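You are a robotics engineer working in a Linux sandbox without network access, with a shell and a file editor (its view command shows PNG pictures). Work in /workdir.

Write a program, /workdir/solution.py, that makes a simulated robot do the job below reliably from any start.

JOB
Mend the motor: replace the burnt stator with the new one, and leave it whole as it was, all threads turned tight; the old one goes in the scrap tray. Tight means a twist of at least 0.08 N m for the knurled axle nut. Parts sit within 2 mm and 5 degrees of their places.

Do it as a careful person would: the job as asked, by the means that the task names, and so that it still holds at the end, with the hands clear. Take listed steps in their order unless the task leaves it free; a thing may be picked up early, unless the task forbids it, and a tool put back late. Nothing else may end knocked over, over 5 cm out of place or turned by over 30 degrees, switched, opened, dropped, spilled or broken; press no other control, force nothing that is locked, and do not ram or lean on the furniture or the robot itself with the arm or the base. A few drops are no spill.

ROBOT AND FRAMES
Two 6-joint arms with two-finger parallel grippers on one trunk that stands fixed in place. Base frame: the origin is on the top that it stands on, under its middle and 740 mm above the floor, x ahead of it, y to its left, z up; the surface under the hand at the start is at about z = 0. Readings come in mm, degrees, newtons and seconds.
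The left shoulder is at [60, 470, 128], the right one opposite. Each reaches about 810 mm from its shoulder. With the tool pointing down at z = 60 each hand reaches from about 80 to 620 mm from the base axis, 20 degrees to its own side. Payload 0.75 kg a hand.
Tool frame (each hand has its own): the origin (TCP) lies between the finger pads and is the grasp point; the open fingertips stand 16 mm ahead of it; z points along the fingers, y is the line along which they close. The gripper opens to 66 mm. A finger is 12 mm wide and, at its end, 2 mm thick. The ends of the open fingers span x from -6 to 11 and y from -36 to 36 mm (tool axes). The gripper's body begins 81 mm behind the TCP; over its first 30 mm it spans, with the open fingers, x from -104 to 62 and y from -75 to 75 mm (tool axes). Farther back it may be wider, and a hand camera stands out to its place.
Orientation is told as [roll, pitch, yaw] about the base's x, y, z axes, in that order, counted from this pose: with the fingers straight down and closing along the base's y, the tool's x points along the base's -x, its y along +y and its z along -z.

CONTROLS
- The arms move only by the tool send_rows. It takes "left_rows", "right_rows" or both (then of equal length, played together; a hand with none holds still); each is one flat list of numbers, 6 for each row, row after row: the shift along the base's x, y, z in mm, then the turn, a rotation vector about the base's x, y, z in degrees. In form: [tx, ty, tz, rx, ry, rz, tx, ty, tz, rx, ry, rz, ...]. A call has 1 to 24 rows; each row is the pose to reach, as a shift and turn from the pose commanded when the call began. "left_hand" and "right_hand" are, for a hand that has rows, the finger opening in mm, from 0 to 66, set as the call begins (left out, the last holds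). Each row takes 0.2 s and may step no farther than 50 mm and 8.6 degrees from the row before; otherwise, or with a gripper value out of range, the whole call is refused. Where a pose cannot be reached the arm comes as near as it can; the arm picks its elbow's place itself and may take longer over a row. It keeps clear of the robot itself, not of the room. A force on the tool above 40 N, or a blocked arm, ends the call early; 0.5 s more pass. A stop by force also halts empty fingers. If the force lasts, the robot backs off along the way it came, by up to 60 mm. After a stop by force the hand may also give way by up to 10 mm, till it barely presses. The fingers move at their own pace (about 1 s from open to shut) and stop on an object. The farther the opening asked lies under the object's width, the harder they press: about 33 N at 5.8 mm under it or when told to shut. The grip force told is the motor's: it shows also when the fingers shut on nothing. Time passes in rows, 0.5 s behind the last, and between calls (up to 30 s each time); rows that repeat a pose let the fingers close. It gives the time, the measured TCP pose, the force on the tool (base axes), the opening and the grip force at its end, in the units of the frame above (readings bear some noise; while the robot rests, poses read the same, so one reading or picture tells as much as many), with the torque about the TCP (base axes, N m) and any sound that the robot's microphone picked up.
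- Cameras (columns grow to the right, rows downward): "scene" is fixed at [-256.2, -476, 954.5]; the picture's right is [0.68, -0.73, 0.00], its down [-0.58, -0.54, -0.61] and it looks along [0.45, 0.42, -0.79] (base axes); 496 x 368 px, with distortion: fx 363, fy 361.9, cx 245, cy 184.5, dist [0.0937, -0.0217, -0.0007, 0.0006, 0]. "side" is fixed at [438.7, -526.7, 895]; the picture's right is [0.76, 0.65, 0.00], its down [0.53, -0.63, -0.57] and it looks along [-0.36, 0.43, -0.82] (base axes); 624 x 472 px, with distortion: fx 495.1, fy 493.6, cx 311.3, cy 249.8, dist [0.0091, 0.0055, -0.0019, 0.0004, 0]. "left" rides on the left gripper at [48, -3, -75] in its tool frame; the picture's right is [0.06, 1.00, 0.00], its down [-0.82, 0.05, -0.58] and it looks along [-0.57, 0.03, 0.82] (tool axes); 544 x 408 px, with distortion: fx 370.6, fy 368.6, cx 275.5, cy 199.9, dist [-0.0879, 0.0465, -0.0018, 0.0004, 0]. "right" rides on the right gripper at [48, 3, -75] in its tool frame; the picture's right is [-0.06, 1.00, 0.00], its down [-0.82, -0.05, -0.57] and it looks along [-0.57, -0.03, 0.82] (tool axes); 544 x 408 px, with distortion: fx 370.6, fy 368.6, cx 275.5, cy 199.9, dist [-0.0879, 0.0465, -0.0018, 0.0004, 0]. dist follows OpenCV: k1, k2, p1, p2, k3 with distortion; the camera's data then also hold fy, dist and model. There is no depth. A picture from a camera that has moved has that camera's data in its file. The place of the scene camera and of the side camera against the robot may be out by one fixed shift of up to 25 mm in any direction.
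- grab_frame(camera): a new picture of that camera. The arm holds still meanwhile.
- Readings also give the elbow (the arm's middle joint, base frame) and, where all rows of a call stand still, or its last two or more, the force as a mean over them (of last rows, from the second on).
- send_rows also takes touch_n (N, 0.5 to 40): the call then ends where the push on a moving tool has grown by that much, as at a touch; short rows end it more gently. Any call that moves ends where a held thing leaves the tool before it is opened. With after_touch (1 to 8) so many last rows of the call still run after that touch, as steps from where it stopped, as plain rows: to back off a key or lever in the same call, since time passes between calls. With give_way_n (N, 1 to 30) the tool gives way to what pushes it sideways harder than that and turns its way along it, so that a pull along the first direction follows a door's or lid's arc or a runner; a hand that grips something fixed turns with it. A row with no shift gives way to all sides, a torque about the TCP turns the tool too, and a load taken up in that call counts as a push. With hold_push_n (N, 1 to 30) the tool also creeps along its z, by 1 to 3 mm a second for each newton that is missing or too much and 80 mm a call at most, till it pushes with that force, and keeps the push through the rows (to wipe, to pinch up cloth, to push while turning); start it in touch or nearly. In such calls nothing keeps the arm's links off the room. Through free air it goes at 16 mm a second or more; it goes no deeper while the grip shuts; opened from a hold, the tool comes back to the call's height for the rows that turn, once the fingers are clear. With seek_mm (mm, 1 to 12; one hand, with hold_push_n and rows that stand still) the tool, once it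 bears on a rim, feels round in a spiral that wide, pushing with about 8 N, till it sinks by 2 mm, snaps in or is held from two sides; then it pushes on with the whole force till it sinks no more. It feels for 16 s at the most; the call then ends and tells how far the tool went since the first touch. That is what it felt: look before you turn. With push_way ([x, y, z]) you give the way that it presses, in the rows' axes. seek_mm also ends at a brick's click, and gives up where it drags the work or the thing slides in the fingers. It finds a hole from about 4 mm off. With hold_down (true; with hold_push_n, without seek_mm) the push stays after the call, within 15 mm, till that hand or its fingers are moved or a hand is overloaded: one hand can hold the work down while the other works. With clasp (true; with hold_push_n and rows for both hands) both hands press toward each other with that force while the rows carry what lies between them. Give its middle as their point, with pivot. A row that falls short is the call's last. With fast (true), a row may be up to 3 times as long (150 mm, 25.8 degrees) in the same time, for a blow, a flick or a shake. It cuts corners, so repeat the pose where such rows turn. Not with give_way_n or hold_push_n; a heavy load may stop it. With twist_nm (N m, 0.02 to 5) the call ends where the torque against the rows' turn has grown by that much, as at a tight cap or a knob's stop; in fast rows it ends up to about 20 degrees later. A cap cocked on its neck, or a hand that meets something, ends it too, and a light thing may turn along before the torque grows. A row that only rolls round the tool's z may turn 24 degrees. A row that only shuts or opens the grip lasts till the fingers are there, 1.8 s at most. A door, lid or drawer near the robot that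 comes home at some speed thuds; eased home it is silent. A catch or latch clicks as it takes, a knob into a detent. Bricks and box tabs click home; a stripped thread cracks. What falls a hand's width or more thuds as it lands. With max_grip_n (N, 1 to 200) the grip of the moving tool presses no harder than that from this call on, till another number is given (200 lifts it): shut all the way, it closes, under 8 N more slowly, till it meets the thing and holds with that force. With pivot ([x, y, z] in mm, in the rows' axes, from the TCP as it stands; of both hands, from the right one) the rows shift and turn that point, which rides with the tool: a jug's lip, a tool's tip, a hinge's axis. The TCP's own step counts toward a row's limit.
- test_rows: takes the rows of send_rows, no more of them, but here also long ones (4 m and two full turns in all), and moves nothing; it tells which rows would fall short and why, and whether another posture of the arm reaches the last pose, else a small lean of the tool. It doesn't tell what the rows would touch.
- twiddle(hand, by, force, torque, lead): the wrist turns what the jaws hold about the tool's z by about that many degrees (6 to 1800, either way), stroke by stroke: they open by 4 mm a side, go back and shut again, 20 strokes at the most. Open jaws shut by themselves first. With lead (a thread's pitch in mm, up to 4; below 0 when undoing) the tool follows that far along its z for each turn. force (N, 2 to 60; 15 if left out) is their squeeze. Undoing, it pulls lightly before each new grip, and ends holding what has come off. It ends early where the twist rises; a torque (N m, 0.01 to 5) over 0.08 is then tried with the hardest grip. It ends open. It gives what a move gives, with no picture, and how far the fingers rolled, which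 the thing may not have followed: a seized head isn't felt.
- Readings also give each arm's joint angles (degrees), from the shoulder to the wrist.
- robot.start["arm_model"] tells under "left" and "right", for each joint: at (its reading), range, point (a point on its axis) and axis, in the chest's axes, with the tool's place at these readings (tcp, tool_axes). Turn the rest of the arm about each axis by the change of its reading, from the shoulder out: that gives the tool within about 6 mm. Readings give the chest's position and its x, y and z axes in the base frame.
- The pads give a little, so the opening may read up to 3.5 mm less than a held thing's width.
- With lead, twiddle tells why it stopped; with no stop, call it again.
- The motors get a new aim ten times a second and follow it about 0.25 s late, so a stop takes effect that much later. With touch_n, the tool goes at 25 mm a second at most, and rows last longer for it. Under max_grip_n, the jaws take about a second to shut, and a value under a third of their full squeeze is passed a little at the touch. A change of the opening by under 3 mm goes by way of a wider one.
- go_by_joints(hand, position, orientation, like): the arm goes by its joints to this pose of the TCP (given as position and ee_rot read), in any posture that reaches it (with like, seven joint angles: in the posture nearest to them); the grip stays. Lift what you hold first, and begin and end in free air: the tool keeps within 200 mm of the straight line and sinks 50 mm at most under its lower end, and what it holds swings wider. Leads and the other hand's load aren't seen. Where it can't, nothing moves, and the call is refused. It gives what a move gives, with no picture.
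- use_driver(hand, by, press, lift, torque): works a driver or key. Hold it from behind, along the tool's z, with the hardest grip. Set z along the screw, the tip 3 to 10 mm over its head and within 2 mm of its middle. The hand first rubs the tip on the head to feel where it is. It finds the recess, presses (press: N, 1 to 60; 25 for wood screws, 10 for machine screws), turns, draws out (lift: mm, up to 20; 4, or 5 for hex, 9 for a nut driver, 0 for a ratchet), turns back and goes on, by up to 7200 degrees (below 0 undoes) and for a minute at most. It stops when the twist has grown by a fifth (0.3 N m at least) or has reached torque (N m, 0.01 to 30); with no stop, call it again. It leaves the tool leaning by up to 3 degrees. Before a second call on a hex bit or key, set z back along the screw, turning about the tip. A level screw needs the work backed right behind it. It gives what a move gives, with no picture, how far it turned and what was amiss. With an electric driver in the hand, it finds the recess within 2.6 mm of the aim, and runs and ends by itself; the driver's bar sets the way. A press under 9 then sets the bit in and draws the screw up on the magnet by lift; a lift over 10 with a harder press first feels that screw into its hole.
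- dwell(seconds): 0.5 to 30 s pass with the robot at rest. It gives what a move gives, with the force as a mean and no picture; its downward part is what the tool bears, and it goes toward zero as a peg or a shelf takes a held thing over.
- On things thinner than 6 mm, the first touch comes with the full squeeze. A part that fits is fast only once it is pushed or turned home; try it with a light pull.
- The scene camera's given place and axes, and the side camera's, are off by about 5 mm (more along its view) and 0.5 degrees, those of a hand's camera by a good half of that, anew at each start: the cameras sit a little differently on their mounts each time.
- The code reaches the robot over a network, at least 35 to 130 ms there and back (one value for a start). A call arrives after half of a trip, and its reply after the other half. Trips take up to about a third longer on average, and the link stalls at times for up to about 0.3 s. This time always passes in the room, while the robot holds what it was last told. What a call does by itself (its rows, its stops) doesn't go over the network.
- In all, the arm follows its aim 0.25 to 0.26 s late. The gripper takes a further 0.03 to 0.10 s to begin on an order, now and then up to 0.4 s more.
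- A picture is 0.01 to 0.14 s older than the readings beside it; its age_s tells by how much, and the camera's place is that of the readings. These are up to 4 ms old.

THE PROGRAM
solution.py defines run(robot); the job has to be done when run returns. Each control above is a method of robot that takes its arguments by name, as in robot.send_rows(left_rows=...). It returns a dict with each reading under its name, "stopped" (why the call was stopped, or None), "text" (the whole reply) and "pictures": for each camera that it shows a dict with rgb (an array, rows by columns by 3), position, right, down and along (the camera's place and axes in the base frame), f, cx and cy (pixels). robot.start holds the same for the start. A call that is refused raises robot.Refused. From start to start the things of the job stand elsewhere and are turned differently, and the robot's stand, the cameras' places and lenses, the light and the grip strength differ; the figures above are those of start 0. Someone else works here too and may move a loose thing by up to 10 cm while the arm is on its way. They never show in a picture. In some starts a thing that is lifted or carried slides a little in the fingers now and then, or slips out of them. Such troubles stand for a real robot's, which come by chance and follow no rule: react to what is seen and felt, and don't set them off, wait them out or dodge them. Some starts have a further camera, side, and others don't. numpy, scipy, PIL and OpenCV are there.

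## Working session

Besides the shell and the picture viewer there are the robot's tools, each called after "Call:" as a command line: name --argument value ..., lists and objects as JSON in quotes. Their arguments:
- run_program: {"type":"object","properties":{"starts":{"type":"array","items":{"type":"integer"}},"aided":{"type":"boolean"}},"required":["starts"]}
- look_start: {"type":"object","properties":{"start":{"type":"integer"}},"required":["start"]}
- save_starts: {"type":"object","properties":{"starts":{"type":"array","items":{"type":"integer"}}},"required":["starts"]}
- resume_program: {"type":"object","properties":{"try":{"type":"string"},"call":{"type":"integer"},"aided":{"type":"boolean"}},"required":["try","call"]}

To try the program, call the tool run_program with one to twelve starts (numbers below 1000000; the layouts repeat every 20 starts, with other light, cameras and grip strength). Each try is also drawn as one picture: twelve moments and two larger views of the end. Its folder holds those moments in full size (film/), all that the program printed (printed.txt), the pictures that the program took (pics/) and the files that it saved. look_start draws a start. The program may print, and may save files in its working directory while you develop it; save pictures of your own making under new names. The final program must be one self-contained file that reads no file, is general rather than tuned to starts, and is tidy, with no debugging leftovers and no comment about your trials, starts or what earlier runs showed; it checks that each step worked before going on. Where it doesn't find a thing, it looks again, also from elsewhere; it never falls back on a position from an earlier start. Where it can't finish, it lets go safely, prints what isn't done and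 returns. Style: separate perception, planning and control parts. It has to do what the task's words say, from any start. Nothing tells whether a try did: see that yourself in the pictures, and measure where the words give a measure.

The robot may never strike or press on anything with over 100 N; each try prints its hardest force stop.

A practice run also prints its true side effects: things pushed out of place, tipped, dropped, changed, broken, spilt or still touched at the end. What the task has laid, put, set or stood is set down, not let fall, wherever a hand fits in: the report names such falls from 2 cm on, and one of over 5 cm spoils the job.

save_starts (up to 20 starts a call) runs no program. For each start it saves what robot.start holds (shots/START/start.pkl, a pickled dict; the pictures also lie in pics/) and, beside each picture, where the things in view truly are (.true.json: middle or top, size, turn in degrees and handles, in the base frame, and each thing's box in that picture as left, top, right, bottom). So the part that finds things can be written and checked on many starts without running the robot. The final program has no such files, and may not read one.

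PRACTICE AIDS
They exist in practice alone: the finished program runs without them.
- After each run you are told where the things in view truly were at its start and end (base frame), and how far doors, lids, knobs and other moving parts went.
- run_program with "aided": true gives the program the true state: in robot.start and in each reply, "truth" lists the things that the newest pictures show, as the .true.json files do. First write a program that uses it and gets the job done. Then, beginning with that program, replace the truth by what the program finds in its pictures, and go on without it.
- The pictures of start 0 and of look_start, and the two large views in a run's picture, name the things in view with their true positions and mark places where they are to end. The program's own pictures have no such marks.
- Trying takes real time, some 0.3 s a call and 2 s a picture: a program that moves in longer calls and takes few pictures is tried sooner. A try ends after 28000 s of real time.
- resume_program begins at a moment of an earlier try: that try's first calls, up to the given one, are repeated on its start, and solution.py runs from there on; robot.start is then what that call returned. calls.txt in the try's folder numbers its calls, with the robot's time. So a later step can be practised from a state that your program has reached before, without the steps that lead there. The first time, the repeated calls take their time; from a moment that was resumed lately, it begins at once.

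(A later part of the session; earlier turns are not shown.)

```bash
cd /workdir && cat src/g_job.py
```

```text
# =============================================================================
# Control: the job
# =============================================================================

class Slipped(Trouble):
    """A part is not in the fingers when it should be."""


class Cell:
    """The working arm, and what it has seen of the things around it."""

    def __init__(self, robot):
        self.arm = Arm(robot, "right")
        self.calibration = self.arm.calibration
        self.ground = Ground()
        self.tray = None
        self.motor = [BURNT, BELL, PROPELLER, BEARING, NUT]    # the parts on the axle, from below
        self.loose = {}                                        # the parts on the table, with their poses
        self.held, self.hold, self.width = None, None, 0.0     # the part in the hand, its pose there, its width
        self.blade_yaw = None                                  # the propeller's yaw on the axle

    @property
    def stand(self):
        return self.calibration.stand()

    def space(self, without=None):
        others = {part: pose for part, pose in self.loose.items() if part is not without}
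        cleared = [(without, self.loose[without])] if without in self.loose else []
        return Space(self.ground.bare, self.arm.shoulder, self.stand, self.motor, self.tray, others, cleared)

    def fixtures(self, without):
        """The space as it would be without a part, wherever that has got to."""
        others = {part: pose for part, pose in self.loose.items() if part is not without}
        return Space(self.ground.once_bare, self.arm.shoulder, self.stand, self.motor, self.tray, others)

    def seated(self, view, part, z=None):
        """The part's pose, if the view shows it on the axle."""
        return fit_seated(view, part, self.stand, part.seat if z is None else z, self.blade_yaw)

    def look(self, landmark=None):
        """Take a picture and learn from it; landmark is a part that sits on the axle."""
        view = self.arm.look()
        if self.held:
            self.hold = fit_held(view, self.held, self.arm.tool, self.hold) or self.hold
        self.calibration.use_plate(view)
        pose = landmark and self.seated(view, landmark)
        if pose:
            self.calibration.use_axle(view, pose.apply(UP * landmark.height * 0.7))
        if self.held:
            view.blocked |= part_shadow(view, self.held, self.arm.tool @ self.hold)
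        self.ground.note(view)
        return view

    def check_hold(self):
        if self.held and abs(self.arm.opening - self.width) > 2.5:
            part, self.held = self.held, None
            raise Slipped(f"the {part.name} is not in the fingers")

    def move(self, goal, **options):
        """A move through free air."""
        for _ in range(3):
            arrived = self.arm.move(goal, **options)
            self.check_hold()
            if arrived:
                return
        raise Trouble(f"the arm is held up ({self.arm.stopped})")

    def travel(self, goal):
        """Go up, across and down to a pose, or as near to it as the arm reaches."""
        arm = self.arm
        if np.abs(arm.tool.step_to(goal)[[0, 1, 5]]).max() > 30:
            space = self.tray and self.space()
            outline = moving_outline(arm.opening, self.held, self.hold)
            if self.held is PROPELLER and arm.tip[2] < 60:
                self.move(space.sidestep(arm.tool, outline))
            if arm.tip[2] < CARRY - 15:
                self.move(arm.within_reach(arm.tool.at_height(CARRY + TIP_Z)))
            over = arm.within_reach(goal.at_height(max(CARRY + TIP_Z, goal.p[2])))
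            for pose in (space.detour(arm.tool, over, outline) if space else []) + [over]:
                self.move(arm.within_reach(pose), stride=25)
        self.move(arm.within_reach(goal))

    def sweep(self, near=None):
        """Look over the table from above with the fingers wide open, first over a given place."""
        self.arm.grip(66)
        first = [] if near is None else [(*(near * [1, 1, 0] + [0, -30, 270]), WORK_YAW)]
        for *place, yaw in first + SURVEY:
            self.travel(pointing_down(place, yaw))
            yield self.arm.look()

    def survey(self):
        """Find the stand, the tray and the new stator, and learn where the hand truly is."""
        calibration = self.calibration
        views = []
        for _ in range(2):
            views += self.sweep()
            mount = fit_mount(views, calibration.mount)
            if mount:
                calibration.mount = mount
            for view in views:
                calibration.place(view)
            matches = sorted(((*find_stand(view), view) for view in views), key=lambda match: -match[1])
            if mount and matches[0][1] > 0.6:
                break
        else:
            raise Trouble("the motor's stand was not found" if mount else "the fingers were not seen")
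        calibration.state[calibration.STAND] = *matches[0][0].p[:2], 90 + wrap(matches[0][0].yaw - 90, 180)
        for *_, view in matches:
            calibration.use_plate(view)
        self.arm.gain = np.median([self.arm.gain * gain_of({"rgb": view.rgb}) for view in views], 0)
        self.study_motor()
        for view in views:
            calibration.place(view)
            self.ground.note(view)
        self.tray, score = find_tray(views, self.stand.p / 2 + self.arm.shoulder / 2, 400)
        if score < 0.5:
            raise Trouble("the scrap tray was not found")
        if not (any(self.spot(view, STATOR) for view in views[::-1]) or self.search(STATOR)):
            raise Trouble("the new stator was not found")

    def study_motor(self):
        """Look at the motor from several sides, which sorts out the errors of the wrist."""
        self.blade_yaw = self.stand.yaw
        yaws = []
        for back, height, yaw in ((70, 200, 90), (45, 150, 140), (45, 150, 40), (10, 150, 10), (10, 150, 170), (10, 150, 90)):
            self.travel(hand_at(self.stand.p + UP * height - heading(yaw) * back, yaw))
            view = self.look(BELL if height < CARRY else None)
            pose = self.seated(view, PROPELLER)
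            if pose:
                yaws.append(self.blade_yaw + wrap(pose.yaw - self.blade_yaw, 180))
                self.blade_yaw = np.median(yaws)
        if not yaws:
            raise Trouble("the propeller was not found on the motor")

    def level_at(self, place):
        """The height of what a part would rest on at a place: the stand's plate, the tray's floor or the mat."""
        return (PLATE[2] * in_box(place, self.stand, 2 * PLATE[0], 2 * PLATE[1])
                + TRAY_FLOOR * in_box(place, self.tray, TRAY[0] - 10, TRAY[1] - 10))

    def may_be(self, view, part, pose):
        """Whether a part that a view seems to show is in a place where it can be."""
        taken = [other.p for known, other in self.loose.items() if known is not part]
        sight = pose.p + (view.pose.p - pose.p) * np.linspace(0, 135, 10)[:, None] / view.pose.p[2]
        return (np.linalg.norm(pose.p - self.arm.shoulder) < 640
                and np.linalg.norm((sight - self.stand.p)[:, :2], axis=1).min() > 30    # not the motor itself
                and all(np.linalg.norm((pose.p - place)[:2]) > 18 for place in taken))

    def spot(self, view, part):
        """Note where a part stands, if this view shows it."""
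        for pose in find_standing(view, part, view.pose.p * [1, 1, 0]):
            if self.may_be(view, part, pose):
                self.loose[part] = pose
                return True
        return False

    def spot_fallen(self, views, part):
        """Note where a part is, if the views show it lying, or standing close to something else."""
        fixtures = self.fixtures(part)
        pairs = [(view, fixtures.mask(view)) for view in views]
        found = [(score, pose) for view, masked in pairs for score, pose, _ in find_fallen(view, masked, part, self.level_at)
                 if score > 0.62 and self.may_be(view, part, pose)]
        if found:
            self.loose[part] = max(found, key=lambda match: match[0])[1]
        return bool(found) or any(self.spot(masked, part) for _, masked in pairs)

    def search(self, part, near=None, fallen=False):
        """Look for a part around a place, and then all over the table."""
        self.loose.pop(part, None)
        views = []
        for view in self.sweep(near):
            self.ground.note(view)
            views.append(view)
            if self.spot(view, part):
                return True
        return fallen and self.spot_fallen(views, part)

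    def look_around(self, place, height):
        """Views of a place from above and from three sides."""
        views = []
        for yaw in (40, 90, 140):
            self.travel(hand_at(place * [1, 1, 0] + UP * height - heading(yaw) * height / 7, yaw))
            views.append(self.look())
        return views

    def examine(self, part):
        """Look at a fallen part from several sides, and note how it rests; True if it is upright."""
        self.arm.grip(66)
        place, fixtures = self.loose[part].apply(UP * part.middle), self.fixtures(part)
        sights = []
        for view in self.look_around(place, CARRY + 10):
            sights += [(view, pixels) for _, pose, pixels in find_fallen(view, fixtures.mask(view), part, self.level_at)
                       if np.linalg.norm(pose.apply(UP * part.middle) - place) < 40][:1]
        if len(sights) > 1:
            self.loose[part] = fit_resting(sights, part, self.level_at(place))[1]
        return self.loose[part].R[2, 2] > 0.5


class Handler(Cell):
    """Picks parts up and puts them down."""

    def close_on(self, part, pose, any_width=False):
        """Grip a part that stands at this pose between the fingers."""
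        arm = self.arm
        arm.grip(0)
        self.held, self.width = part, max(arm.opening, 7) if any_width else part.width
        self.hold = arm.tool.inverse() @ pose
        self.hold.p[1] = 0
        self.check_hold()

    def release(self, height):
        """Open the fingers, and go up till their tips are at this height."""
        part, self.held = self.held, None
        self.arm.grip(part.opening)
        self.arm.rise(height)

    def recover(self, part, cramped):
        """Find a part that has got away. Unless it is seen on the table, it is felt for on the axle."""
        arm = self.arm
        lost_at = arm.tip
        may_be_back = part not in self.motor and np.linalg.norm((lost_at - self.stand.p)[:2]) < 25
        self.motor = [other for other in self.motor if other is not part]
        arm.grip(part.opening)
        if may_be_back:
            self.travel(hand_at(self.stand.p + UP * CARRY, WORK_YAW))
            may_be_back = self.seated(self.look(), part, AXLE_TIP - 2.5 if part is NUT else None)
        if may_be_back or not self.search(part, lost_at, fallen=part is not PROPELLER):
            self.motor.append(part)
        elif part is not PROPELLER and (not self.examine(part) or cramped):
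            self.stand_up(part)

    def stand_up(self, part):
        """Take a fallen part to an open place, and tip it over there until it is upright."""
        pose, fixtures = self.loose[part], self.fixtures(part)
        middle = pose.apply(UP * part.middle)
        yaw, lean, opening = fixtures.rescue_grip(part, pose)
        place = self.space(part).tipping_place(middle)
        there = place.p + UP * (middle[2] - self.level_at(middle))
        new_yaw = place.yaw
        if opening != part.opening:    # gripped by its ends, it lies across the hand
            new_yaw -= 90 * np.sign(wrap(place.yaw - bearing_of(place.p - self.arm.shoulder)))
        self.shift(part, opening, leaning(middle, yaw, lean), leaning(there, new_yaw, lean))
        for _ in range(4):
            if self.examine(part):
                return
            self.tip_over(part, place.yaw)
        raise Slipped(f"the {part.name} does not stand")

    def tip_over(self, part, yaw):
        """Give a fallen part a quarter turn toward upright, with the hand at about this yaw."""
        pose = self.loose[part]
        middle, top = pose.apply(UP * part.middle), pose.R[:, 2]
        if pose.lean > 45:
            yaw += wrap(bearing_of(top) - yaw, 180)
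        first, second = LEANS if top @ heading(yaw) > -0.5 else LEANS[::-1]
        self.shift(part, part.opening, leaning(middle, yaw, first), leaning([*middle[:2], part.radius], yaw, second))

    def shift(self, part, opening, start, goal):
        """Grip a fallen part with the hand at one pose, and let it go on the mat with the hand at another."""
        arm = self.arm
        arm.grip(opening)
        self.travel(start.moved(UP * 35))
        arm.glide(start)
        if arm.lower(start) > 5:
            raise Slipped(f"the fingers did not get down around the {part.name}")
        self.close_on(part, upright(arm.tip * [1, 1, 0]), any_width=True)
        arm.rise(arm.tip[2] + 35)
        self.travel(goal.moved(UP * 35))
        arm.glide(goal.moved(UP * 3))
        arm.lower(goal, beyond=14)
        self.check_hold()
        self.loose[part] = upright(arm.tip * [1, 1, 0])
        self.release(arm.tip[2] + 40)
        self.move(hand_at(arm.tip + UP * 20, hand_yaw(arm.tool)))

    def take_off(self, part):
        """Draw the topmost part off the axle."""
        arm = self.arm
        yaw = self.blade_yaw if part is PROPELLER else WORK_YAW
        arm.grip(part.opening)
        self.travel(hand_at(self.stand.p + UP * (AXLE_TIP + 14), yaw))
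        view = self.look(part)
        if part is PROPELLER:
            yaw = (self.seated(view, part) or upright(view.pose.p, yaw)).yaw
        self.move(hand_at(self.stand.p + UP * (part.seat + part.height + 6), yaw), stride=10)
        self.look(part)
        goal = hand_at(self.stand.p + UP * (part.seat + part.hold), yaw)
        arm.glide(goal)
        arm.lower(goal)
        if part is PROPELLER:    # lower down, the fingers would take the bell's hub as well
            arm.settle(goal, across=1.5, along=1.8, lean=1.5)
        self.close_on(part, upright(self.stand.p + UP * part.seat, yaw))
        self.motor.remove(part)
        self.draw_up(AXLE_TIP + part.hold + 15)

    def draw_up(self, height):
        """Lift what has been gripped, and see that it came along."""
        for _ in range(3):
            self.arm.rise(height, stride=4)
            self.check_hold()
            if self.arm.tip[2] > height - 9:
                self.look()
                return
        raise Trouble(f"the {self.held.name} does not come free")

    def approach(self, part):
        """Bring the open hand over a part on the table; returns the hand's yaw."""
        arm = self.arm
        for attempt, aside in enumerate((0, 0, 45, -45, 0, 90)):
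            pose = self.loose[part]
            yaws = [pose.yaw + k * 180 for k in (-1, 0, 1)] if part is PROPELLER else ANY_YAW
            yaw = self.space(part).best_yaw(part, pose.p, yaws, WORK_YAW + aside)
            self.travel(hand_at(pose.p + UP * CARRY - heading(yaw) * 25, yaw))
            arm.grip(part.opening)
            for height, back, search in ((CARRY, 25, 12), (part.height + 45, 8, 8), (part.height + 8, 0, 5)):
                if height < CARRY:
                    self.move(hand_at(pose.p + UP * height - heading(yaw) * back, yaw))
                view = self.look()
                pose = fit_standing(view, part, pose, search)
                if pose is None and attempt > 2 and not back:    # the hand's shadow spoils the closest view
                    return yaw
                if pose is None:
                    break
                self.loose[part] = pose
                yaw += wrap(pose.yaw - yaw, 180) * (part is PROPELLER)
            else:
                return yaw
            if not (self.spot(view, part) or self.search(part, self.loose[part].p)):
                break
        raise Slipped(f"the {part.name} was not made out")

    def pick_up(self, part):
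        """Take a part from the table."""
        yaw = self.approach(part)
        pose = self.loose[part]
        goal = hand_at(pose.p + UP * part.hold, yaw, NUT_OFFSET if part is NUT else TIP[0])
        self.arm.glide(goal)
        if self.arm.lower(goal) > 4:
            raise Slipped(f"the fingers did not get down around the {part.name}")
        self.close_on(part, upright(pose.p, yaw))
        self.ground.bare |= self.space().footprint(part, self.loose.pop(part), 7)
        self.draw_up(part.hold + 30)
        if self.hold.inverse().apply(TIP)[2] > part.waist - 2.5 or self.hold.lean > 12:
            self.set_down(pose.p, yaw)
            raise Slipped(f"the {part.name} has slid in the fingers")

    def set_down(self, place, yaw):
        """Stand the held part on a level surface; None if something is in the way, else its pose."""
        arm, part = self.arm, self.held
        self.travel(carrying(self.hold, place + UP * 32, yaw))
        self.look()
        goal = carrying(self.hold, place, yaw)
        arm.glide(goal.moved(UP * 2))
        self.check_hold()
        height = arm.lower(goal, beyond=14)
        self.check_hold()
        if not -12 < height < 4.5:
            arm.rise(arm.tip[2] + 40)
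            return None
        pose = arm.tool @ self.hold
        self.release(place[2] + part.height + 14)
        return upright([*pose.p[:2], place[2]], pose.yaw)

    def park(self):
        """Stand the held part on a free place of the table."""
        part = self.held
        for _ in range(5):
            place = self.plan_parking(part)
            self.travel(carrying(self.hold, place.p + UP * (CARRY - part.hold) - heading(place.yaw) * 30, place.yaw))
            self.look()
            if self.space().room(place.p[None]) < part.radius + 12:
                continue
            pose = self.set_down(place.p, place.yaw)
            if pose:
                self.loose[part] = fit_standing(self.look(), part, pose, 5) or pose
                return
            self.ground.bare &= np.linalg.norm(self.ground.points - place.p, axis=-1) > 25
        raise Trouble(f"the {part.name} could not be set down")

    def plan_parking(self, part):
        """A place for a part that leaves room for the long propeller."""
        kept = dict(self.loose)
        if PROPELLER in self.motor:
            self.loose[PROPELLER] = self.space().parking(PROPELLER)
        place = self.space().parking(part)
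        self.loose = kept
        return place

    def scrap(self):
        """Stand the held part in the tray."""
        part = self.held
        for _ in range(4):
            yaw = self.space().best_yaw(part, self.tray.p + UP * TRAY_FLOOR)
            self.travel(carrying(self.hold, self.tray.p + UP * 215 - heading(yaw) * 45, yaw))
            tray, score = find_tray([self.look()], self.tray.p, 130)
            if score < 0.3:
                tray, score = find_tray(self.look_around(self.tray.p, 285), self.tray.p, 160)
            moved, self.tray = np.linalg.norm(tray.p - self.tray.p), tray
            if score >= 0.3 and moved < 15 and self.set_down(tray.p + UP * TRAY_FLOOR, yaw):
                return
        raise Trouble(f"the {part.name} could not be put in the tray")

    def put_on(self):
        """Slide the held part down the axle to its seat; the fingers stay shut."""
        arm, part = self.arm, self.held
        seat = AXLE_TIP - 2.5 if part is NUT else part.seat
        for miss in [(0, 0), (0, 0), (1.8, 0), (-1.8, 0), (0, 1.8), (0, -1.8)]:
            def goal(z):
                yaw = WORK_YAW
                if part is PROPELLER:
                    yaw = self.blade_yaw - wrap((arm.tool @ self.hold).yaw - hand_yaw(arm.tool), 180)
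                return carrying(self.hold, self.stand.p + [*miss, z], yaw)
            if np.linalg.norm(arm.tool.step_to(goal(0))[:2]) > 30:
                self.travel(goal(CARRY - part.hold))
                self.look()
            self.move(goal(AXLE_TIP + 14), stride=10)
            self.look()
            arm.glide(goal(part.entry))
            arm.settle(goal(part.entry + 4), along=2.5)
            self.check_hold()
            height = arm.lower(goal(seat), beyond=14)
            self.check_hold()
            if -12 < height < (2.5 if part is NUT else 3.5):
                self.motor.append(part)
                return
            arm.rise(arm.tip[2] + 12, stride=4)
            self.check_hold()
        self.park()
        raise Slipped(f"the {part.name} does not go on the axle as it is held")


class Job(Handler):
    """The steps of the repair."""

    def __init__(self, robot):
        super().__init__(robot)
        self.robot = robot
        self.strokes = 0    # half turns by which the nut has been undone
        self.undone = ["take the motor apart", "scrap the burnt stator", "fit the new stator",
                       "put the motor together", "tighten the axle nut"]

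    def clear_other_arm(self):
        other = Arm(self.robot, "left")
        if abs(other.tool.p[1]) < 350:
            other.move(pointing_down(other.shoulder + [220, 0, 330], 0))

    def grip_nut(self, yaw, height):
        """Grip the nut on the axle, with the hand's axis near the axle and the fingertips at this height."""
        arm = self.arm
        for _ in range(4):
            arm.grip(NUT.opening - 3)
            if np.linalg.norm((arm.tool.p - self.stand.p)[:2]) > 6 or arm.tip[2] > height + 10:
                arm.rise(142)
                self.travel(hand_at(self.stand.p + UP * 142, WORK_YAW, NUT_OFFSET))
                self.look(NUT)
                arm.glide(hand_at(self.stand.p + UP * (height - 3), WORK_YAW, NUT_OFFSET))
            goal = hand_at(self.stand.p + UP * height, yaw, NUT_OFFSET)
            arm.roll(wrap(hand_yaw(arm.tool) - 90) + 90 - yaw)
            arm.settle(goal, across=0.9, along=2.0, lean=1.0)
            arm.grip(0)
            if arm.opening < 8:
                raise Slipped("the axle nut is not on the axle")
            if self.holds_nut() and np.all(np.abs((goal.inverse() @ arm.tool).p) < [2.0, 3.0, 3.5]):
                return
        raise Trouble("the fingers get no good hold of the axle nut")

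    def holds_nut(self):
        """Whether the fingers are on the nut's knurl."""
        return abs(self.arm.opening - NUT.width) < 1.2

    def unscrew(self):
        """Turn the nut, half a turn at a time, until a light pull lifts it off."""
        arm = self.arm
        for _ in range(30):
            self.grip_nut(0, min(114.5 + 0.4 * self.strokes, 119.5))
            start = arm.tool
            arm.roll(-180)
            self.strokes += 1
            if self.strokes < THREAD_STROKES - 3 or not self.holds_nut():
                continue
            height = arm.tip[2]
            arm.rise(height + 6)
            if arm.tip[2] > height + 2.5 and arm.force[2] > -12 and self.holds_nut():
                arm.rise(arm.tip[2] + 8, stride=4)
            if arm.tip[2] > height + 8 and self.holds_nut():
                self.held, self.width = NUT, NUT.width
                self.hold = start.inverse() @ upright(self.stand.p + UP * (AXLE_TIP - 2.7))
                self.motor.remove(NUT)
                self.draw_up(145)
                return
            arm.ease(1.0)
        raise Trouble("the axle nut does not come off")

    def screw_on(self):
        """Turn the nut down, at the end in short steps, until the twist shows that it is tight."""
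        arm = self.arm
        idle, firm = [], 0
        for stroke in range(2 * THREAD_STROKES):
            self.grip_nut(180, 115.0 + max(3 - stroke, 0))
            start = arm.tool.p
            for step in [180] if stroke < THREAD_STROKES - 5 else [45] * 4:
                arm.roll(step)
                if stroke < THREAD_STROKES - 5:
                    idle.append(arm.twist)
                elif arm.twist > np.median(idle) + 0.07 or np.linalg.norm((arm.tool.p - start)[:2]) > 4:
                    twist = self.tighten() - np.mean(idle)
                    print(f"twist on the axle nut: {twist:.2f} N m")
                    firm += twist > TIGHT / 2
                    if twist > 1.25 * TIGHT or (twist > TIGHT and firm > 1):
                        return
                    break
            if firm > 3:
                break
        raise Trouble("the axle nut does not get tight")

    def tighten(self):
        """Turn the nut in small steps, which ends with the pads slipping on it; returns the twist read then."""
        self.grip_nut(135, 114.5)
        twists = []
        for _ in range(12):
            self.arm.roll(5)
            twists.append(self.arm.twist)
        return np.mean(twists[4:])

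    def align_propeller(self):
        """Turn the loose propeller back by a blade, if it no longer lies as it did."""
        arm = self.arm

        def astride(yaw, height=PROPELLER.seat):
            return hand_at(self.stand.p + UP * height - heading(yaw) * 50, yaw)
        for _ in range(3):
            arm.grip(46)
            arm.rise(150)
            self.move(astride(WORK_YAW, 155))
            yaw = fit_blades(self.look(BELL), self.stand, self.blade_yaw)
            if yaw is None or abs(yaw - self.blade_yaw) < 2.5:
                return
            self.move(astride(yaw, 155))
            arm.glide(astride(yaw))
            if arm.lower(astride(yaw)) < 3:
                arm.grip(25)
                for between in np.linspace(yaw, self.blade_yaw, int(abs(yaw - self.blade_yaw) / 12) + 2)[1:]:
                    self.move(astride(between), stride=6)
                arm.settle(astride(self.blade_yaw), across=1.0, along=3.0, lean=2.0)

    def persist(self, step, part):
        """Carry out a step with a part, and begin it again if the part gets away."""
        for attempt in range(6):
            try:
                if attempt:
                    self.recover(part, cramped=attempt > 1)
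                return step(part)
            except Slipped as slip:
                print(slip)
        raise Trouble(f"the {part.name} keeps getting away")

    def remove(self, part):
        if part not in self.motor:
            self.pick_up(part)
        elif part is NUT:
            self.unscrew()
        else:
            self.take_off(part)
        if part is BURNT:
            self.scrap()
        else:
            self.park()

    def install(self, part):
        if part in self.motor:
            self.take_off(part)
        else:
            self.pick_up(part)
        self.put_on()
        self.release(AXLE_TIP + 14)
        for yaw in (135, 45, WORK_YAW):
            if self.seated(self.look(part), part):
                return
            self.move(hand_at(self.stand.p + UP * 145 - heading(yaw) * 15, yaw))
        raise Slipped(f"the {part.name} is not on its seat")

    def fasten(self, part):
        if part not in self.motor:
            self.pick_up(part)
            self.put_on()
            self.held = None
            self.arm.roll(90)
        self.align_propeller()
        self.screw_on()

    def done(self):
        self.undone.pop(0)

    def carry_out(self):
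        self.clear_other_arm()
        self.survey()
        for part in (NUT, BEARING, PROPELLER, BELL):
            self.persist(self.remove, part)
        self.done()
        self.persist(self.remove, BURNT)
        self.done()
        self.persist(self.install, STATOR)
        self.done()
        for part in (BELL, PROPELLER, BEARING):
            self.persist(self.install, part)
        self.done()
        self.persist(self.fasten, NUT)
        self.done()

    def withdraw(self):
        """Set down what is still held, let go, and take the hand clear."""
        if self.held and self.arm.opening > 5:
            self.park()
        self.held = None
        self.arm.grip(np.clip(self.arm.opening, 32, 66))
        self.arm.rise(CARRY)
        self.move(hand_at(self.arm.tip * [1, 1, 0] + [0, -80, 230], WORK_YAW))


def run(robot):
    job = Job(robot)
    for step in (job.carry_out, job.withdraw):
        try:
            step()
        except (Trouble, robot.Refused) as trouble:
            print("stopped:", trouble)
    if job.undone:
        print("not done:", "; ".join(job.undone))
```

```bash
cd /workdir && cat src/a_head.py src/e_plan.py src/f_arm.py
```

```text
"""Replace the burnt stator of the motor on the thrust stand.

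Lengths are in mm and angles in degrees, in the robot's base frame.
The file has four parts: geometry, perception, planning and control.
"""
import copy

import cv2
import numpy as np
from scipy.ndimage import map_coordinates, minimum_filter
from scipy.spatial.transform import Rotation

# =============================================================================
# Geometry
# =============================================================================

UP = np.array([0.0, 0.0, 1.0])
TOOL_DOWN = np.diag([-1.0, 1.0, -1.0])


class Trouble(Exception):
    """A step did not work and cannot be put right."""


def turn(vector):
    return Rotation.from_rotvec(vector, degrees=True).as_matrix()


def turn_vector(matrix):
    return Rotation.from_matrix(matrix).as_rotvec(degrees=True)


def tool_axes(roll, pitch, yaw):
    return Rotation.from_euler("xyz", [roll, pitch, yaw], degrees=True).as_matrix() @ TOOL_DOWN


def nearest_rotation(matrix):
    u, _, v = np.linalg.svd(matrix)
    return u @ v


def unit(v):
    return v / np.maximum(np.linalg.norm(v, axis=-1, keepdims=True), 1e-9)


def wrap(angle, period=360.0):
    return (angle + period / 2) % period - period / 2


def heading(angle):
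    return np.array([np.cos(np.radians(angle)), np.sin(np.radians(angle)), 0.0])


def circle(radius, count=24):
    return np.array([heading(a) * radius for a in np.arange(count) * 360 / count])


def bearing_of(vector):
    return np.degrees(np.arctan2(vector[1], vector[0]))


def jacobian(function, x, step=1e-3):
    value = function(x)
    return value, np.array([(function(x + e * step) - value) / step for e in np.eye(len(x))]).T


class Pose:
    """A place p and axes R (as columns)."""

    def __init__(self, p=(0, 0, 0), R=np.eye(3)):
        self.p, self.R = np.array(p, float), np.array(R, float)

    def __matmul__(self, other):
        return Pose(self.p + self.R @ other.p, self.R @ other.R)

    def inverse(self):
        return Pose(-self.R.T @ self.p, self.R.T)

    def apply(self, points):
        return np.asarray(points, float) @ self.R.T + self.p

    def moved(self, shift=(0, 0, 0), spin=(0, 0, 0)):
        return Pose(self.p + shift, turn(spin) @ self.R)

    def nudged(self, step):
        return self.moved(step[:3], step[3:])

    def step_to(self, other):
        return np.r_[other.p - self.p, turn_vector(other.R @ self.R.T)]

    def at_height(self, z):
        return Pose([self.p[0], self.p[1], z], self.R)

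    @property
    def yaw(self):
        """Direction of the x axis, seen from above."""
        return bearing_of(self.R[:, 0])

    @property
    def lean(self):
        """Angle between the z axis and the plumb line."""
        return np.degrees(np.arccos(min(abs(self.R[2, 2]), 1.0)))


def upright(place, yaw=0.0):
    return Pose(place, turn(UP * yaw))


def pointing_down(place, yaw):
    return Pose(place, tool_axes(0, 0, yaw))


class Chain:
    """Kinematics of one arm, from the arm model that the robot gives."""

    JOINTS = [0, 1, 3, 4, 5, 6]

    def __init__(self, model, chest):
        self.zero = np.array(model["at"], float)[self.JOINTS]
        self.range = np.array(model["range"], float)[self.JOINTS]
        self.points = chest.apply(np.array(model["point"], float)[self.JOINTS])
        self.axes = unit(np.array(model["axis"], float)[self.JOINTS]) @ chest.R.T
        self.tool = chest @ Pose(model["tcp"], nearest_rotation(np.array(model["tool_axes"]).T))

    def solve(self, q):
        """The tool's pose at these joint angles, and its change for a degree of each."""
        R, t = np.eye(3), np.zeros(3)
        axes, points = np.empty((6, 3)), np.empty((6, 3))
        for i, Q in enumerate(turn(self.axes * (q - self.zero)[:, None])):
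            axes[i], points[i] = R @ self.axes[i], R @ self.points[i] + t
            R, t = R @ Q, t + R @ (self.points[i] - Q @ self.points[i])
        pose = Pose(t, R) @ self.tool
        return pose, np.r_[np.radians(np.cross(axes, pose.p - points).T), axes.T]

    def forward(self, q):
        return self.solve(q)[0]

    def inverse(self, goal, q, forward=None):
        """Joint angles near q for this pose; None where it is out of reach."""
        for _ in range(40):
            pose, J = self.solve(q)
            error = (forward(q) if forward else pose).step_to(goal)
            if np.abs(error).max() < 0.005:
                return q
            step = np.linalg.lstsq(J, error, rcond=None)[0]
            q = q + step * min(1.0, 20 / np.abs(step).max())
        return None


# =============================================================================
# Planning
# =============================================================================

CARRY = 165.0                # height of the fingertips between places
WORK_YAW = 90.0              # the hand's yaw at the motor, which gives the best view of the stand
ANY_YAW = range(-90, 270, 15)
NUT_OFFSET = 1.2             # where the nut lies along the tool's x: near the wrist's axis, yet well on the pads
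THREAD_STROKES = 12          # half turns that the axle's thread has
TIGHT = 0.08                 # N m
LEANS = (37.0, -45.0)        # how far the hand can lean either way with its fingertips at the table
# Places of the hand, each with its yaw, from which its camera sees all that it can reach.
SURVEY = [(330, -470, 315, 80), (220, -350, 315, 100), (60, -290, 315, 90), (70, -170, 300, 80), (250, -200, 300, 100)]


def hand_at(point, yaw, offset=TIP[0]):
    """The tool pointing down with its fingertips at a point, which lies offset along the tool's x."""
    axes = tool_axes(0, 0, yaw)
    return Pose(point - axes @ [offset, 0, TIP_Z], axes)


def leaning(point, yaw, lean):
    """The tool with its pads around a point, leaning toward its yaw by an angle."""
    axes = tool_axes(0, lean, yaw)
    return Pose(point - axes @ PADS, axes)


def hand_yaw(tool):
    return wrap(tool.yaw + 180)


def carrying(hold, place, yaw):
    """The tool's pose, at about this yaw, that stands a held part upright at a place."""
    axes = tool_axes(0, 0, yaw)
    axis = axes @ hold.R[:, 2]
    axes = turn(unit(np.cross(axis, UP)) * np.degrees(np.arccos(np.clip(axis[2], -1, 1)))) @ axes
    return Pose(place - axes @ hold.p, axes)


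def hand_outline(opening):
    """Points on the fingers and points on the gripper's body, in the tool's frame."""
    fingers = [[x, side * min(opening / 2 + 2.6 + 0.42 * s, 75), TIP_Z - s] for side in (-1, 1)
               for s in (0, 12, 25, 45, 70) for x in (TIP_X[0] + 0.21 * s, TIP_X[1] - 0.35 * s)]
    body = [[x, y, -81] for x in np.linspace(-104, 62, 9) for y in np.linspace(-75, 75, 8)]
    camera = [[x, y, -62] for x in (35, 55, 75) for y in (-22, 0, 22)]
    return np.array(fingers), np.array(body + camera)


def moving_outline(opening, part, hold):
    """Points on the hand and on what sticks out of it, in the tool's frame."""
    blades = [hold.apply(np.linspace(-114, 114, 13)[:, None] * [1, 0, 0])] if part is PROPELLER else []
    return np.concatenate(list(hand_outline(opening)) + blades)


class Space:
    """How much room there is, at several heights, over each place of the table.

    What is neither bare mat nor a known thing is taken to rise away from the robot, as the leaflet does.
    """

    LEVELS = np.array([0, 9, 27, 42, 75, 95, 125, 155, 200])

    def __init__(self, bare, shoulder, stand, motor, tray, parts, cleared=()):
        """motor lists the parts on the axle; parts and cleared give poses on the table, to avoid or to ignore."""
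        self.shoulder, self.stand, self.points = shoulder, stand, grid(Ground.LOW, Ground.HIGH)
        things = [(self.disc(shoulder, 112), 15), (self.disc(shoulder, 70), 300), (self.disc([0, 0], 58), 110),
                  (self.box(upright([-90, 0, 0]), 150, 64), 300),
                  (self.box(stand, 2 * PLATE[0] + 4, 2 * PLATE[1] + 4), 8), (self.box(stand, 150, 70), 40),
                  (self.disc(stand.p, 23), 94), (self.disc(stand.p, 10), 136 if NUT in motor else AXLE_TIP + 2),
                  (self.box(tray, TRAY[0] + 6, TRAY[1] + 6) & ~self.box(tray, TRAY[0] - 16, TRAY[1] - 16), TRAY[2])]
        things += [(self.footprint(part, pose), part.height) for part, pose in parts.items()]
        if PROPELLER in motor:
            things.append((self.footprint(PROPELLER, stand), 103))
        self.tray = self.box(tray, TRAY[0] + 16, TRAY[1] + 16)
        known = np.any([mask for mask, _ in things] + [self.tray]
                       + [self.footprint(part, pose, 8) for part, pose in cleared], 0)
        bare = cv2.morphologyEx(bare.astype(np.uint8), cv2.MORPH_OPEN, np.ones((5, 5), np.uint8)) > 0
        rows = np.arange(len(bare))[:, None]
        last_bare = np.maximum.accumulate(np.where(bare | known, rows, -1), 0)
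        height = np.where(bare | known, 0.0, 5 + 1.4 * CELL * (rows - last_bare) * (last_bare >= 0))
        for mask, top in things:
            height = np.maximum(height, mask * top)
        self.distance = np.array([CELL * cv2.distanceTransform((height <= z).astype(np.uint8), cv2.DIST_L2, 5)
                                  for z in self.LEVELS])

    def disc(self, centre, radius):
        return np.linalg.norm(self.points[..., :2] - centre[:2], axis=-1) <= radius

    def box(self, pose, length, width):
        return in_box(self.points, pose, length, width)

    def footprint(self, part, pose, margin=2):
        if part is PROPELLER:
            return self.box(pose, 228 + 2 * margin, 24 + 2 * margin)
        return self.disc(pose.p, part.radius + margin)

    def cells(self, points):
        index = np.round((points[..., :2] - Ground.LOW) / CELL).astype(int)
        return tuple(np.moveaxis(np.clip(index, 0, np.array(self.tray.shape) - 1), -1, 0))

    def room(self, points):
        """The least distance from a set of points (the last axis but one) to anything as high as they are."""
        level = np.maximum(np.searchsorted(self.LEVELS, points[..., 2] - 3, "right") - 1, 0)
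        return self.distance[(level,) + self.cells(points)].min(-1)

    def mask(self, view):
        """The same view, with all that stands on the table blocked out."""
        pixels = np.argwhere(np.ones((view.width // 2, view.height // 2))) * 2
        sights = np.stack([view.on_level(pixels, z + 3) for z in self.LEVELS[:6]], 1)
        hidden = (self.room(sights) < 1).reshape(view.width // 2, -1).T.astype(np.uint8)
        masked = copy.copy(view)
        masked.blocked = view.blocked | (cv2.resize(hidden, (view.width, view.height)) > 0)
        return masked

    def sidestep(self, tool, outline):
        """A pose near this one, at the same height, where the outline has room to go up."""
        shifts = np.r_[np.zeros((1, 3)), circle(15), circle(30)]
        room = self.room(shifts[:, None] + tool.apply(outline))
        return tool.moved(shifts[np.argmax(np.minimum(room, 30) - 0.2 * np.linalg.norm(shifts, axis=1))])

    def detour(self, start, goal, outline):
        """The poses to pass between two, none or one, that keep an outline clear of things."""
        def told(tool):
            away = bearing_of(tool.p - self.shoulder)
            return np.r_[tool.p, away + wrap(hand_yaw(tool) - away)]

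        def cost(a, b):
            steps = a[..., None, :] + (b - a)[..., None, :] * np.linspace(0.04, 0.96, 12)[:, None]
            axes = turn(steps[..., 3].reshape(-1, 1) * UP) @ TOOL_DOWN
            room = self.room(steps[..., None, :3] + (outline @ axes.transpose(0, 2, 1)).reshape(*steps.shape[:-1], -1, 3))
            length = np.linalg.norm((b - a) * [1, 1, 1, 2], axis=-1)
            return length * (1 + np.mean(np.maximum(40 - room, 0) ** 2, -1) / 30), length

        first, last = told(start), told(goal)
        direct, length = cost(first, last)
        if direct < length + 150:
            return []
        places = self.points[::12, ::12, :2].reshape(-1, 2)
        reach = np.linalg.norm(places - self.shoulder[:2], axis=1)
        places = np.r_[places[(reach > 190) & (reach < 500)], [first[:2], last[:2]]]
        vias = np.array([[*place, max(first[2], last[2]), yaw] for place in places for yaw in (first[3], last[3])])
        costs = cost(first, vias)[0] + cost(vias, last)[0]
        via = vias[costs.argmin()]
        return [pointing_down(via[:3], via[3])] if costs.min() < direct - 150 else []

    def hand_score(self, part, places, yaw):
        """How well the hand fits around a part at each place, with this yaw; below 0 it does not."""
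        hand = hand_at(UP * part.hold, yaw)
        fingers, body = (self.room(places[:, None] + hand.apply(points)) for points in hand_outline(part.opening))
        away = places - self.shoulder
        wrist = np.abs(wrap(np.degrees(np.arctan2(away[:, 1], away[:, 0])) - yaw))
        score = np.minimum(2.5 * fingers, np.minimum(body, 30)) - 1
        return np.where(wrist < 160, score, -100)

    def best_yaw(self, part, place, yaws=ANY_YAW, liked=WORK_YAW):
        """The yaw of the hand, among these, that leaves the most room to grip a part."""
        return max(yaws, key=lambda yaw: self.hand_score(part, place[None], yaw)[0] - 0.03 * abs(yaw - liked))

    def rescue_grip(self, part, pose):
        """The hand's yaw, lean and opening that leave the most room to grip a part, whichever way it lies."""
        middle = pose.apply(UP * part.middle)
        grips = [(yaw, part.opening) for yaw in ANY_YAW]
        if pose.lean > 45:
            along = bearing_of(pose.R[:, 2])
            grips = [(along + 90 * k, part.height + 14 if k % 2 else part.opening) for k in range(4)]

        def score(grip):
            yaw, lean, opening = grip
            fingers, body = (self.room(leaning(middle, yaw, lean).apply(points)[:, None]) for points in hand_outline(opening))
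            room = np.minimum(np.r_[3 * fingers, body], 35)
            wrist = abs(wrap(bearing_of(middle - self.shoulder) - yaw))
            return room.min() + 2 * room.mean() - 0.3 * abs(lean) - 8 * (opening != part.opening) - max(wrist - 130, 0)
        return max(((yaw, lean, opening) for yaw, opening in grips for lean in (0, 30, -25)), key=score)

    def free_places(self, radius, nearest, farthest):
        """Places that are bare for a radius, within these distances from the shoulder."""
        reach = np.linalg.norm((self.points - self.shoulder)[..., :2], axis=-1)
        usable = (reach > nearest) & (reach < farthest) & (self.distance[0] > radius) & ~self.tray
        if not usable[::3, ::3].any():
            raise Trouble("there is no free place on the table")
        return self.points[::3, ::3][usable[::3, ::3]]

    def tipping_place(self, near):
        """A place with room for the hand to lean both ways, across the arm, as a pose with the hand's yaw."""
        outline = np.concatenate([leaning(UP * 8, 0, lean).apply(points)
                                  for lean in LEANS for points in hand_outline(66)])
        poses = [upright(place, bearing_of(place - self.shoulder) + across)
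                 for place in self.free_places(50, 230, 450) for across in (-90, -60, 60, 90)]
        return max(poses, key=lambda pose: min(self.room(pose.apply(outline)), 35)
                   - 0.6 * max(120 - pose.p[0], 0) - 0.01 * np.linalg.norm(pose.p - near))

    def parking(self, part):
        """A free place near the stand to set a part down, as its pose with the hand's yaw."""
        places = self.free_places(15, 190, 480)
        sweep = 114 if part is PROPELLER else 45
        way = self.stand.p + (places[:, None] - self.stand.p) * np.linspace(0.3, 1, 6)[:, None] + UP * (CARRY - 5)
        base = (np.minimum(self.room(way) - sweep, 30) - 0.04 * np.linalg.norm(places - self.stand.p, axis=-1)
                - 0.6 * np.maximum(60 - places[:, 0], 0))    # the table's edge is behind the robot's base
        best = -np.inf, None
        for yaw in range(0, 181, 15):
            line = np.linspace(-106, 106, 15) if part is PROPELLER else np.zeros(1)
            free = self.room(places[:, None] + line[:, None] * heading(yaw)) - max(part.radius, 12)
            score = (base + 1.5 * np.minimum(free, 38) + self.hand_score(part, places, yaw)
                     - 100 * (free < 10) - 0.06 * abs(yaw - WORK_YAW))
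            if score.max() > best[0]:
                best = score.max(), upright(places[score.argmax()], yaw)
        return best[1]


# =============================================================================
# Control: one arm
# =============================================================================

class Arm:
    """Moves the tool to true poses, making up for the joints' friction and sag.

    A joint follows its command only once that lies at the edge of a dead band.
    aim is the command as joint angles, and slack is where in the band each one lies.
    drags holds the upward forces that the friction alone has shown on the way down.
    """

    BAND = np.array([0.3, 2.05, 1.0, 0.15, 0.45, 0.25])
    BIAS = np.array([-0.2, 0.7, -0.45, 0.1, -0.6, 0.0])
    WEIGHT = np.array([0.0, -1.1, 0.5, 0.0, 0.0, 0.0]) / 300

    def __init__(self, robot, side):
        self.robot, self.side = robot, side
        start = robot.start
        chest = Pose(start["chest position"], np.array(start["chest axes"], float).T)
        self.chain = Chain(start["arm_model"][side], chest)
        self.shoulder = self.chain.points[0] * [1, 1, 0]
        self.calibration = Calibration(self.chain)
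        self.gain = gain_of(start["pictures"][side])
        self.take(start)
        self.calibration.mount = self.reading.inverse() @ View(start["pictures"][side]).pose
        # The hand starts pointing down, with a command that leans against its sag.
        command = Pose(self.reading.p, tool_axes(*-np.array(start[side + "_ee_rot"])))
        self.aim = self.chain.inverse(command, self.q)
        self.slack, self.moves_since_stop = np.zeros(6), 0
        self.drags = [5.0]

    def take(self, reply):
        """Take in the readings of a reply."""
        side = self.side
        self.reading = Pose(reply[side + "_position"], tool_axes(*reply[side + "_ee_rot"]))
        coarse = np.array(reply[side + "_joint angles"], float)[Chain.JOINTS]
        fine = self.chain.inverse(self.reading, coarse)
        self.q = coarse if fine is None or np.abs(fine - coarse).max() > 2 else fine
        self.opening = reply[side + "_grip_width"]
        self.force = np.array(reply[side + "_force"], float)
        self.twist = reply[side + "_torque"][2]
        self.stopped = reply.get("stopped")
        self.fell_short = "out of reach" in reply.get("text", "")

    @property
    def tool(self):
        return self.calibration.tool(self.q)

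    @property
    def tip(self):
        return self.tool.apply(TIP)

    def joints_for(self, goal, near):
        q = self.chain.inverse(goal, near, self.calibration.tool)
        if q is None or np.any(q < self.chain.range[:, 0] + 1) or np.any(q > self.chain.range[:, 1] - 1):
            raise Trouble("a pose is out of reach")
        return q

    def within_reach(self, goal):
        """The pose, drawn in toward the shoulder if the arm does not reach that far at its height."""
        away = (goal.p - self.shoulder) * [1, 1, 0]
        limit = 590 - 0.26 * goal.p[2] - 0.0006 * goal.p[2] ** 2
        return goal.moved(-unit(away) * max(np.linalg.norm(away) - limit, 0))

    def sag(self, q):
        """How far the middle of each dead band lies from the joint's angle."""
        return self.BIAS - self.WEIGHT * np.degrees(self.chain.solve(q)[1][2])

    def aims_for(self, path, relax):
        """The commands that take the joints along a path, in steps that the robot allows."""
        slack, last, aims = self.slack, self.q, [self.aim]
        for q in path:
            moving = np.abs(q - last) > 0.02
            slack = np.where(moving, np.sign(q - last) * self.BAND / 2, slack * (1 - relax))
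            last = np.where(moving, q, last)
            before, aim = aims[-1], q + slack + self.sag(q)
            step = self.chain.forward(before).step_to(self.chain.forward(aim))
            only_rolls = np.abs(aim - before)[:5].max() < 0.01
            count = int(max(np.linalg.norm(step[:3]) / 46, np.linalg.norm(step[3:]) / (23 if only_rolls else 8))) + 1
            aims += [before + (aim - before) * (k + 1) / count for k in range(count)]
        return aims[1:]

    def play(self, path, opening=None, relax=0.0, touching=False, **options):
        """Take the joints through the angles in path. False if the move was stopped.

        A stop, or a pose too near the robot's body, leaves the command in doubt.
        What the next moves in free air miss by tells where it truly is.
        """
        aims = self.aims_for(path, relax)
        if opening is not None:
            options[self.side + "_hand"] = float(opening)
        for k in range(0, len(aims), 24):
            command = self.chain.forward(self.aim)
            rows = [command.step_to(self.chain.forward(aim)) for aim in aims[k:k + 24]]
            options[self.side + "_rows"] = [float(x) for x in np.ravel(rows)]
            self.take(self.robot.send_rows(**options))
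            self.aim = aims[k:k + 24][-1]
            if self.stopped or self.fell_short:
                self.aim, self.moves_since_stop = self.q + 0.8 * self.sag(self.q), 0
                break
        if not (touching or self.stopped or self.fell_short):
            self.moves_since_stop += 1
            self.aim = self.aim - np.clip(path[-1] - self.q, -1, 1) * max(0.12, 1 / (self.moves_since_stop + 1.5))
        self.slack = np.clip(self.aim - self.q - self.sag(self.q), -self.BAND / 2, self.BAND / 2)
        return not self.stopped

    def move(self, goal, stride=20.0, **options):
        """Go straight toward a pose, stride mm a row. False if the move was stopped."""
        start = self.tool
        swing = wrap(bearing_of(goal.p - self.shoulder) - bearing_of(start.p - self.shoulder))
        spin = self.q[5] + swing - wrap(self.q[5] + swing - (goal.yaw - start.yaw))
        rest = start.moved(spin=UP * spin).step_to(goal)
        count = int(max(np.linalg.norm(rest[:3]) / stride, (abs(spin) + np.linalg.norm(rest[3:])) / 6.5)) + 1
        path = [self.q]
        for share in np.arange(1, count + 1) / count:
            path.append(self.joints_for(start.moved(spin=UP * spin * share).nudged(rest * share), path[-1]))
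        return self.play(path[1:], **options)

    def creep(self, goal, tolerance, **options):
        """One short move toward a pose, by the fewest joints that will do, sparing the heavy ones."""
        error = self.tool.step_to(goal) / tolerance
        J = self.chain.solve(self.q)[1] / tolerance[:, None]
        best = np.inf, None
        for choice in range(1, 64):
            free = np.array([choice >> i & 1 for i in range(6)], bool)
            step = np.zeros(6)
            step[free] = np.linalg.lstsq(J[:, free], error, rcond=None)[0]
            reversal = free & (step * self.slack < 0)
            cost = (np.sum((error - J @ step) ** 2) + free @ [0.05, 0.4, 0.3, 0.05, 0.05, 0.02]
                    + reversal @ [0.02, 1.0, 0.2, 0.02, 0.02, 0.0])
            if cost < best[0]:
                best = cost, step
        return self.play([self.q + best[1]], **options)

    def settle(self, goal, across=0.7, along=2.0, lean=1.0, tries=6):
        """Creep up to a pose in free air until it is within the tolerances."""
        tolerance = np.array([across, across, along, lean, lean, 2 * lean])
        if np.abs(self.tool.step_to(goal)).max() > 8:
            self.move(goal, stride=8)
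        for _ in range(tries):
            error = self.tool.step_to(goal)
            if np.all(np.abs(error) <= tolerance) or (self.bears and error[2] < 0):
                break
            self.creep(goal, tolerance, relax=0.6)

    @property
    def bears(self):
        """Whether something pushes the tool up harder than the joints' friction does."""
        return self.force[2] > np.median(self.drags) + 6.5

    def glide(self, goal):
        """Come down through free air to just over a pose, in ever shorter moves."""
        for height in (14, 6):
            if self.tool.p[2] - goal.p[2] > height + 2.5:
                self.move(goal.moved(UP * height), stride=4 + height)
                self.drags.append(np.clip(self.force[2], 4, 15))

    def lower(self, goal, beyond=0.0):
        """Lower the tool in small steps to beyond mm under the goal, or until it bears on something.

        Returns how far above the goal it came to rest.
        """
        tolerance = np.array([0.7, 0.7, 0.8, 1.2, 1.2, 2.0])
        rest, owed = self.tool.p[2] - goal.p[2], 0.0
        for _ in range(int(rest + beyond) + 6):
            if rest < 1 - beyond:
                break
            going = self.creep(goal.moved(UP * (max(rest - 3, -beyond) - owed)), tolerance, touching=True)
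            before, rest = rest, self.tool.p[2] - goal.p[2]
            owed = owed + 2.5 if before - rest < 1 else 0.0
            if not going or self.bears or owed > 8:
                self.ease()
                break
        return rest

    def ease(self, share=0.5):
        """Stop pushing or pulling, and stay."""
        self.play([self.q], relax=share, touching=True)

    def rise(self, height, stride=6.0):
        """Go straight up till the fingertips are at this height."""
        climb = height - self.tip[2]
        return climb < 1 or self.move(self.tool.moved(UP * climb), stride, touching=True)

    def grip(self, opening):
        """Set the fingers, and wait until they are there."""
        rows = 4 + int(abs(opening - self.opening) / 14)
        self.play([self.q] * rows, opening, relax=0.3, touching=True)

    def roll(self, angle):
        """Turn the hand about its own axis; a positive angle is clockwise from above."""
        count = int(abs(angle) / 21) + 1
        return self.play([self.q + np.eye(6)[5] * angle * (k + 1) / count for k in range(count)], touching=True)

    def look(self):
        """A picture of the hand's camera."""
        picture = self.robot.grab_frame(camera=self.side)["pictures"][self.side]
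        view = View(picture, self.gain, self.q, self.opening)
        self.calibration.place(view)
        return view
```

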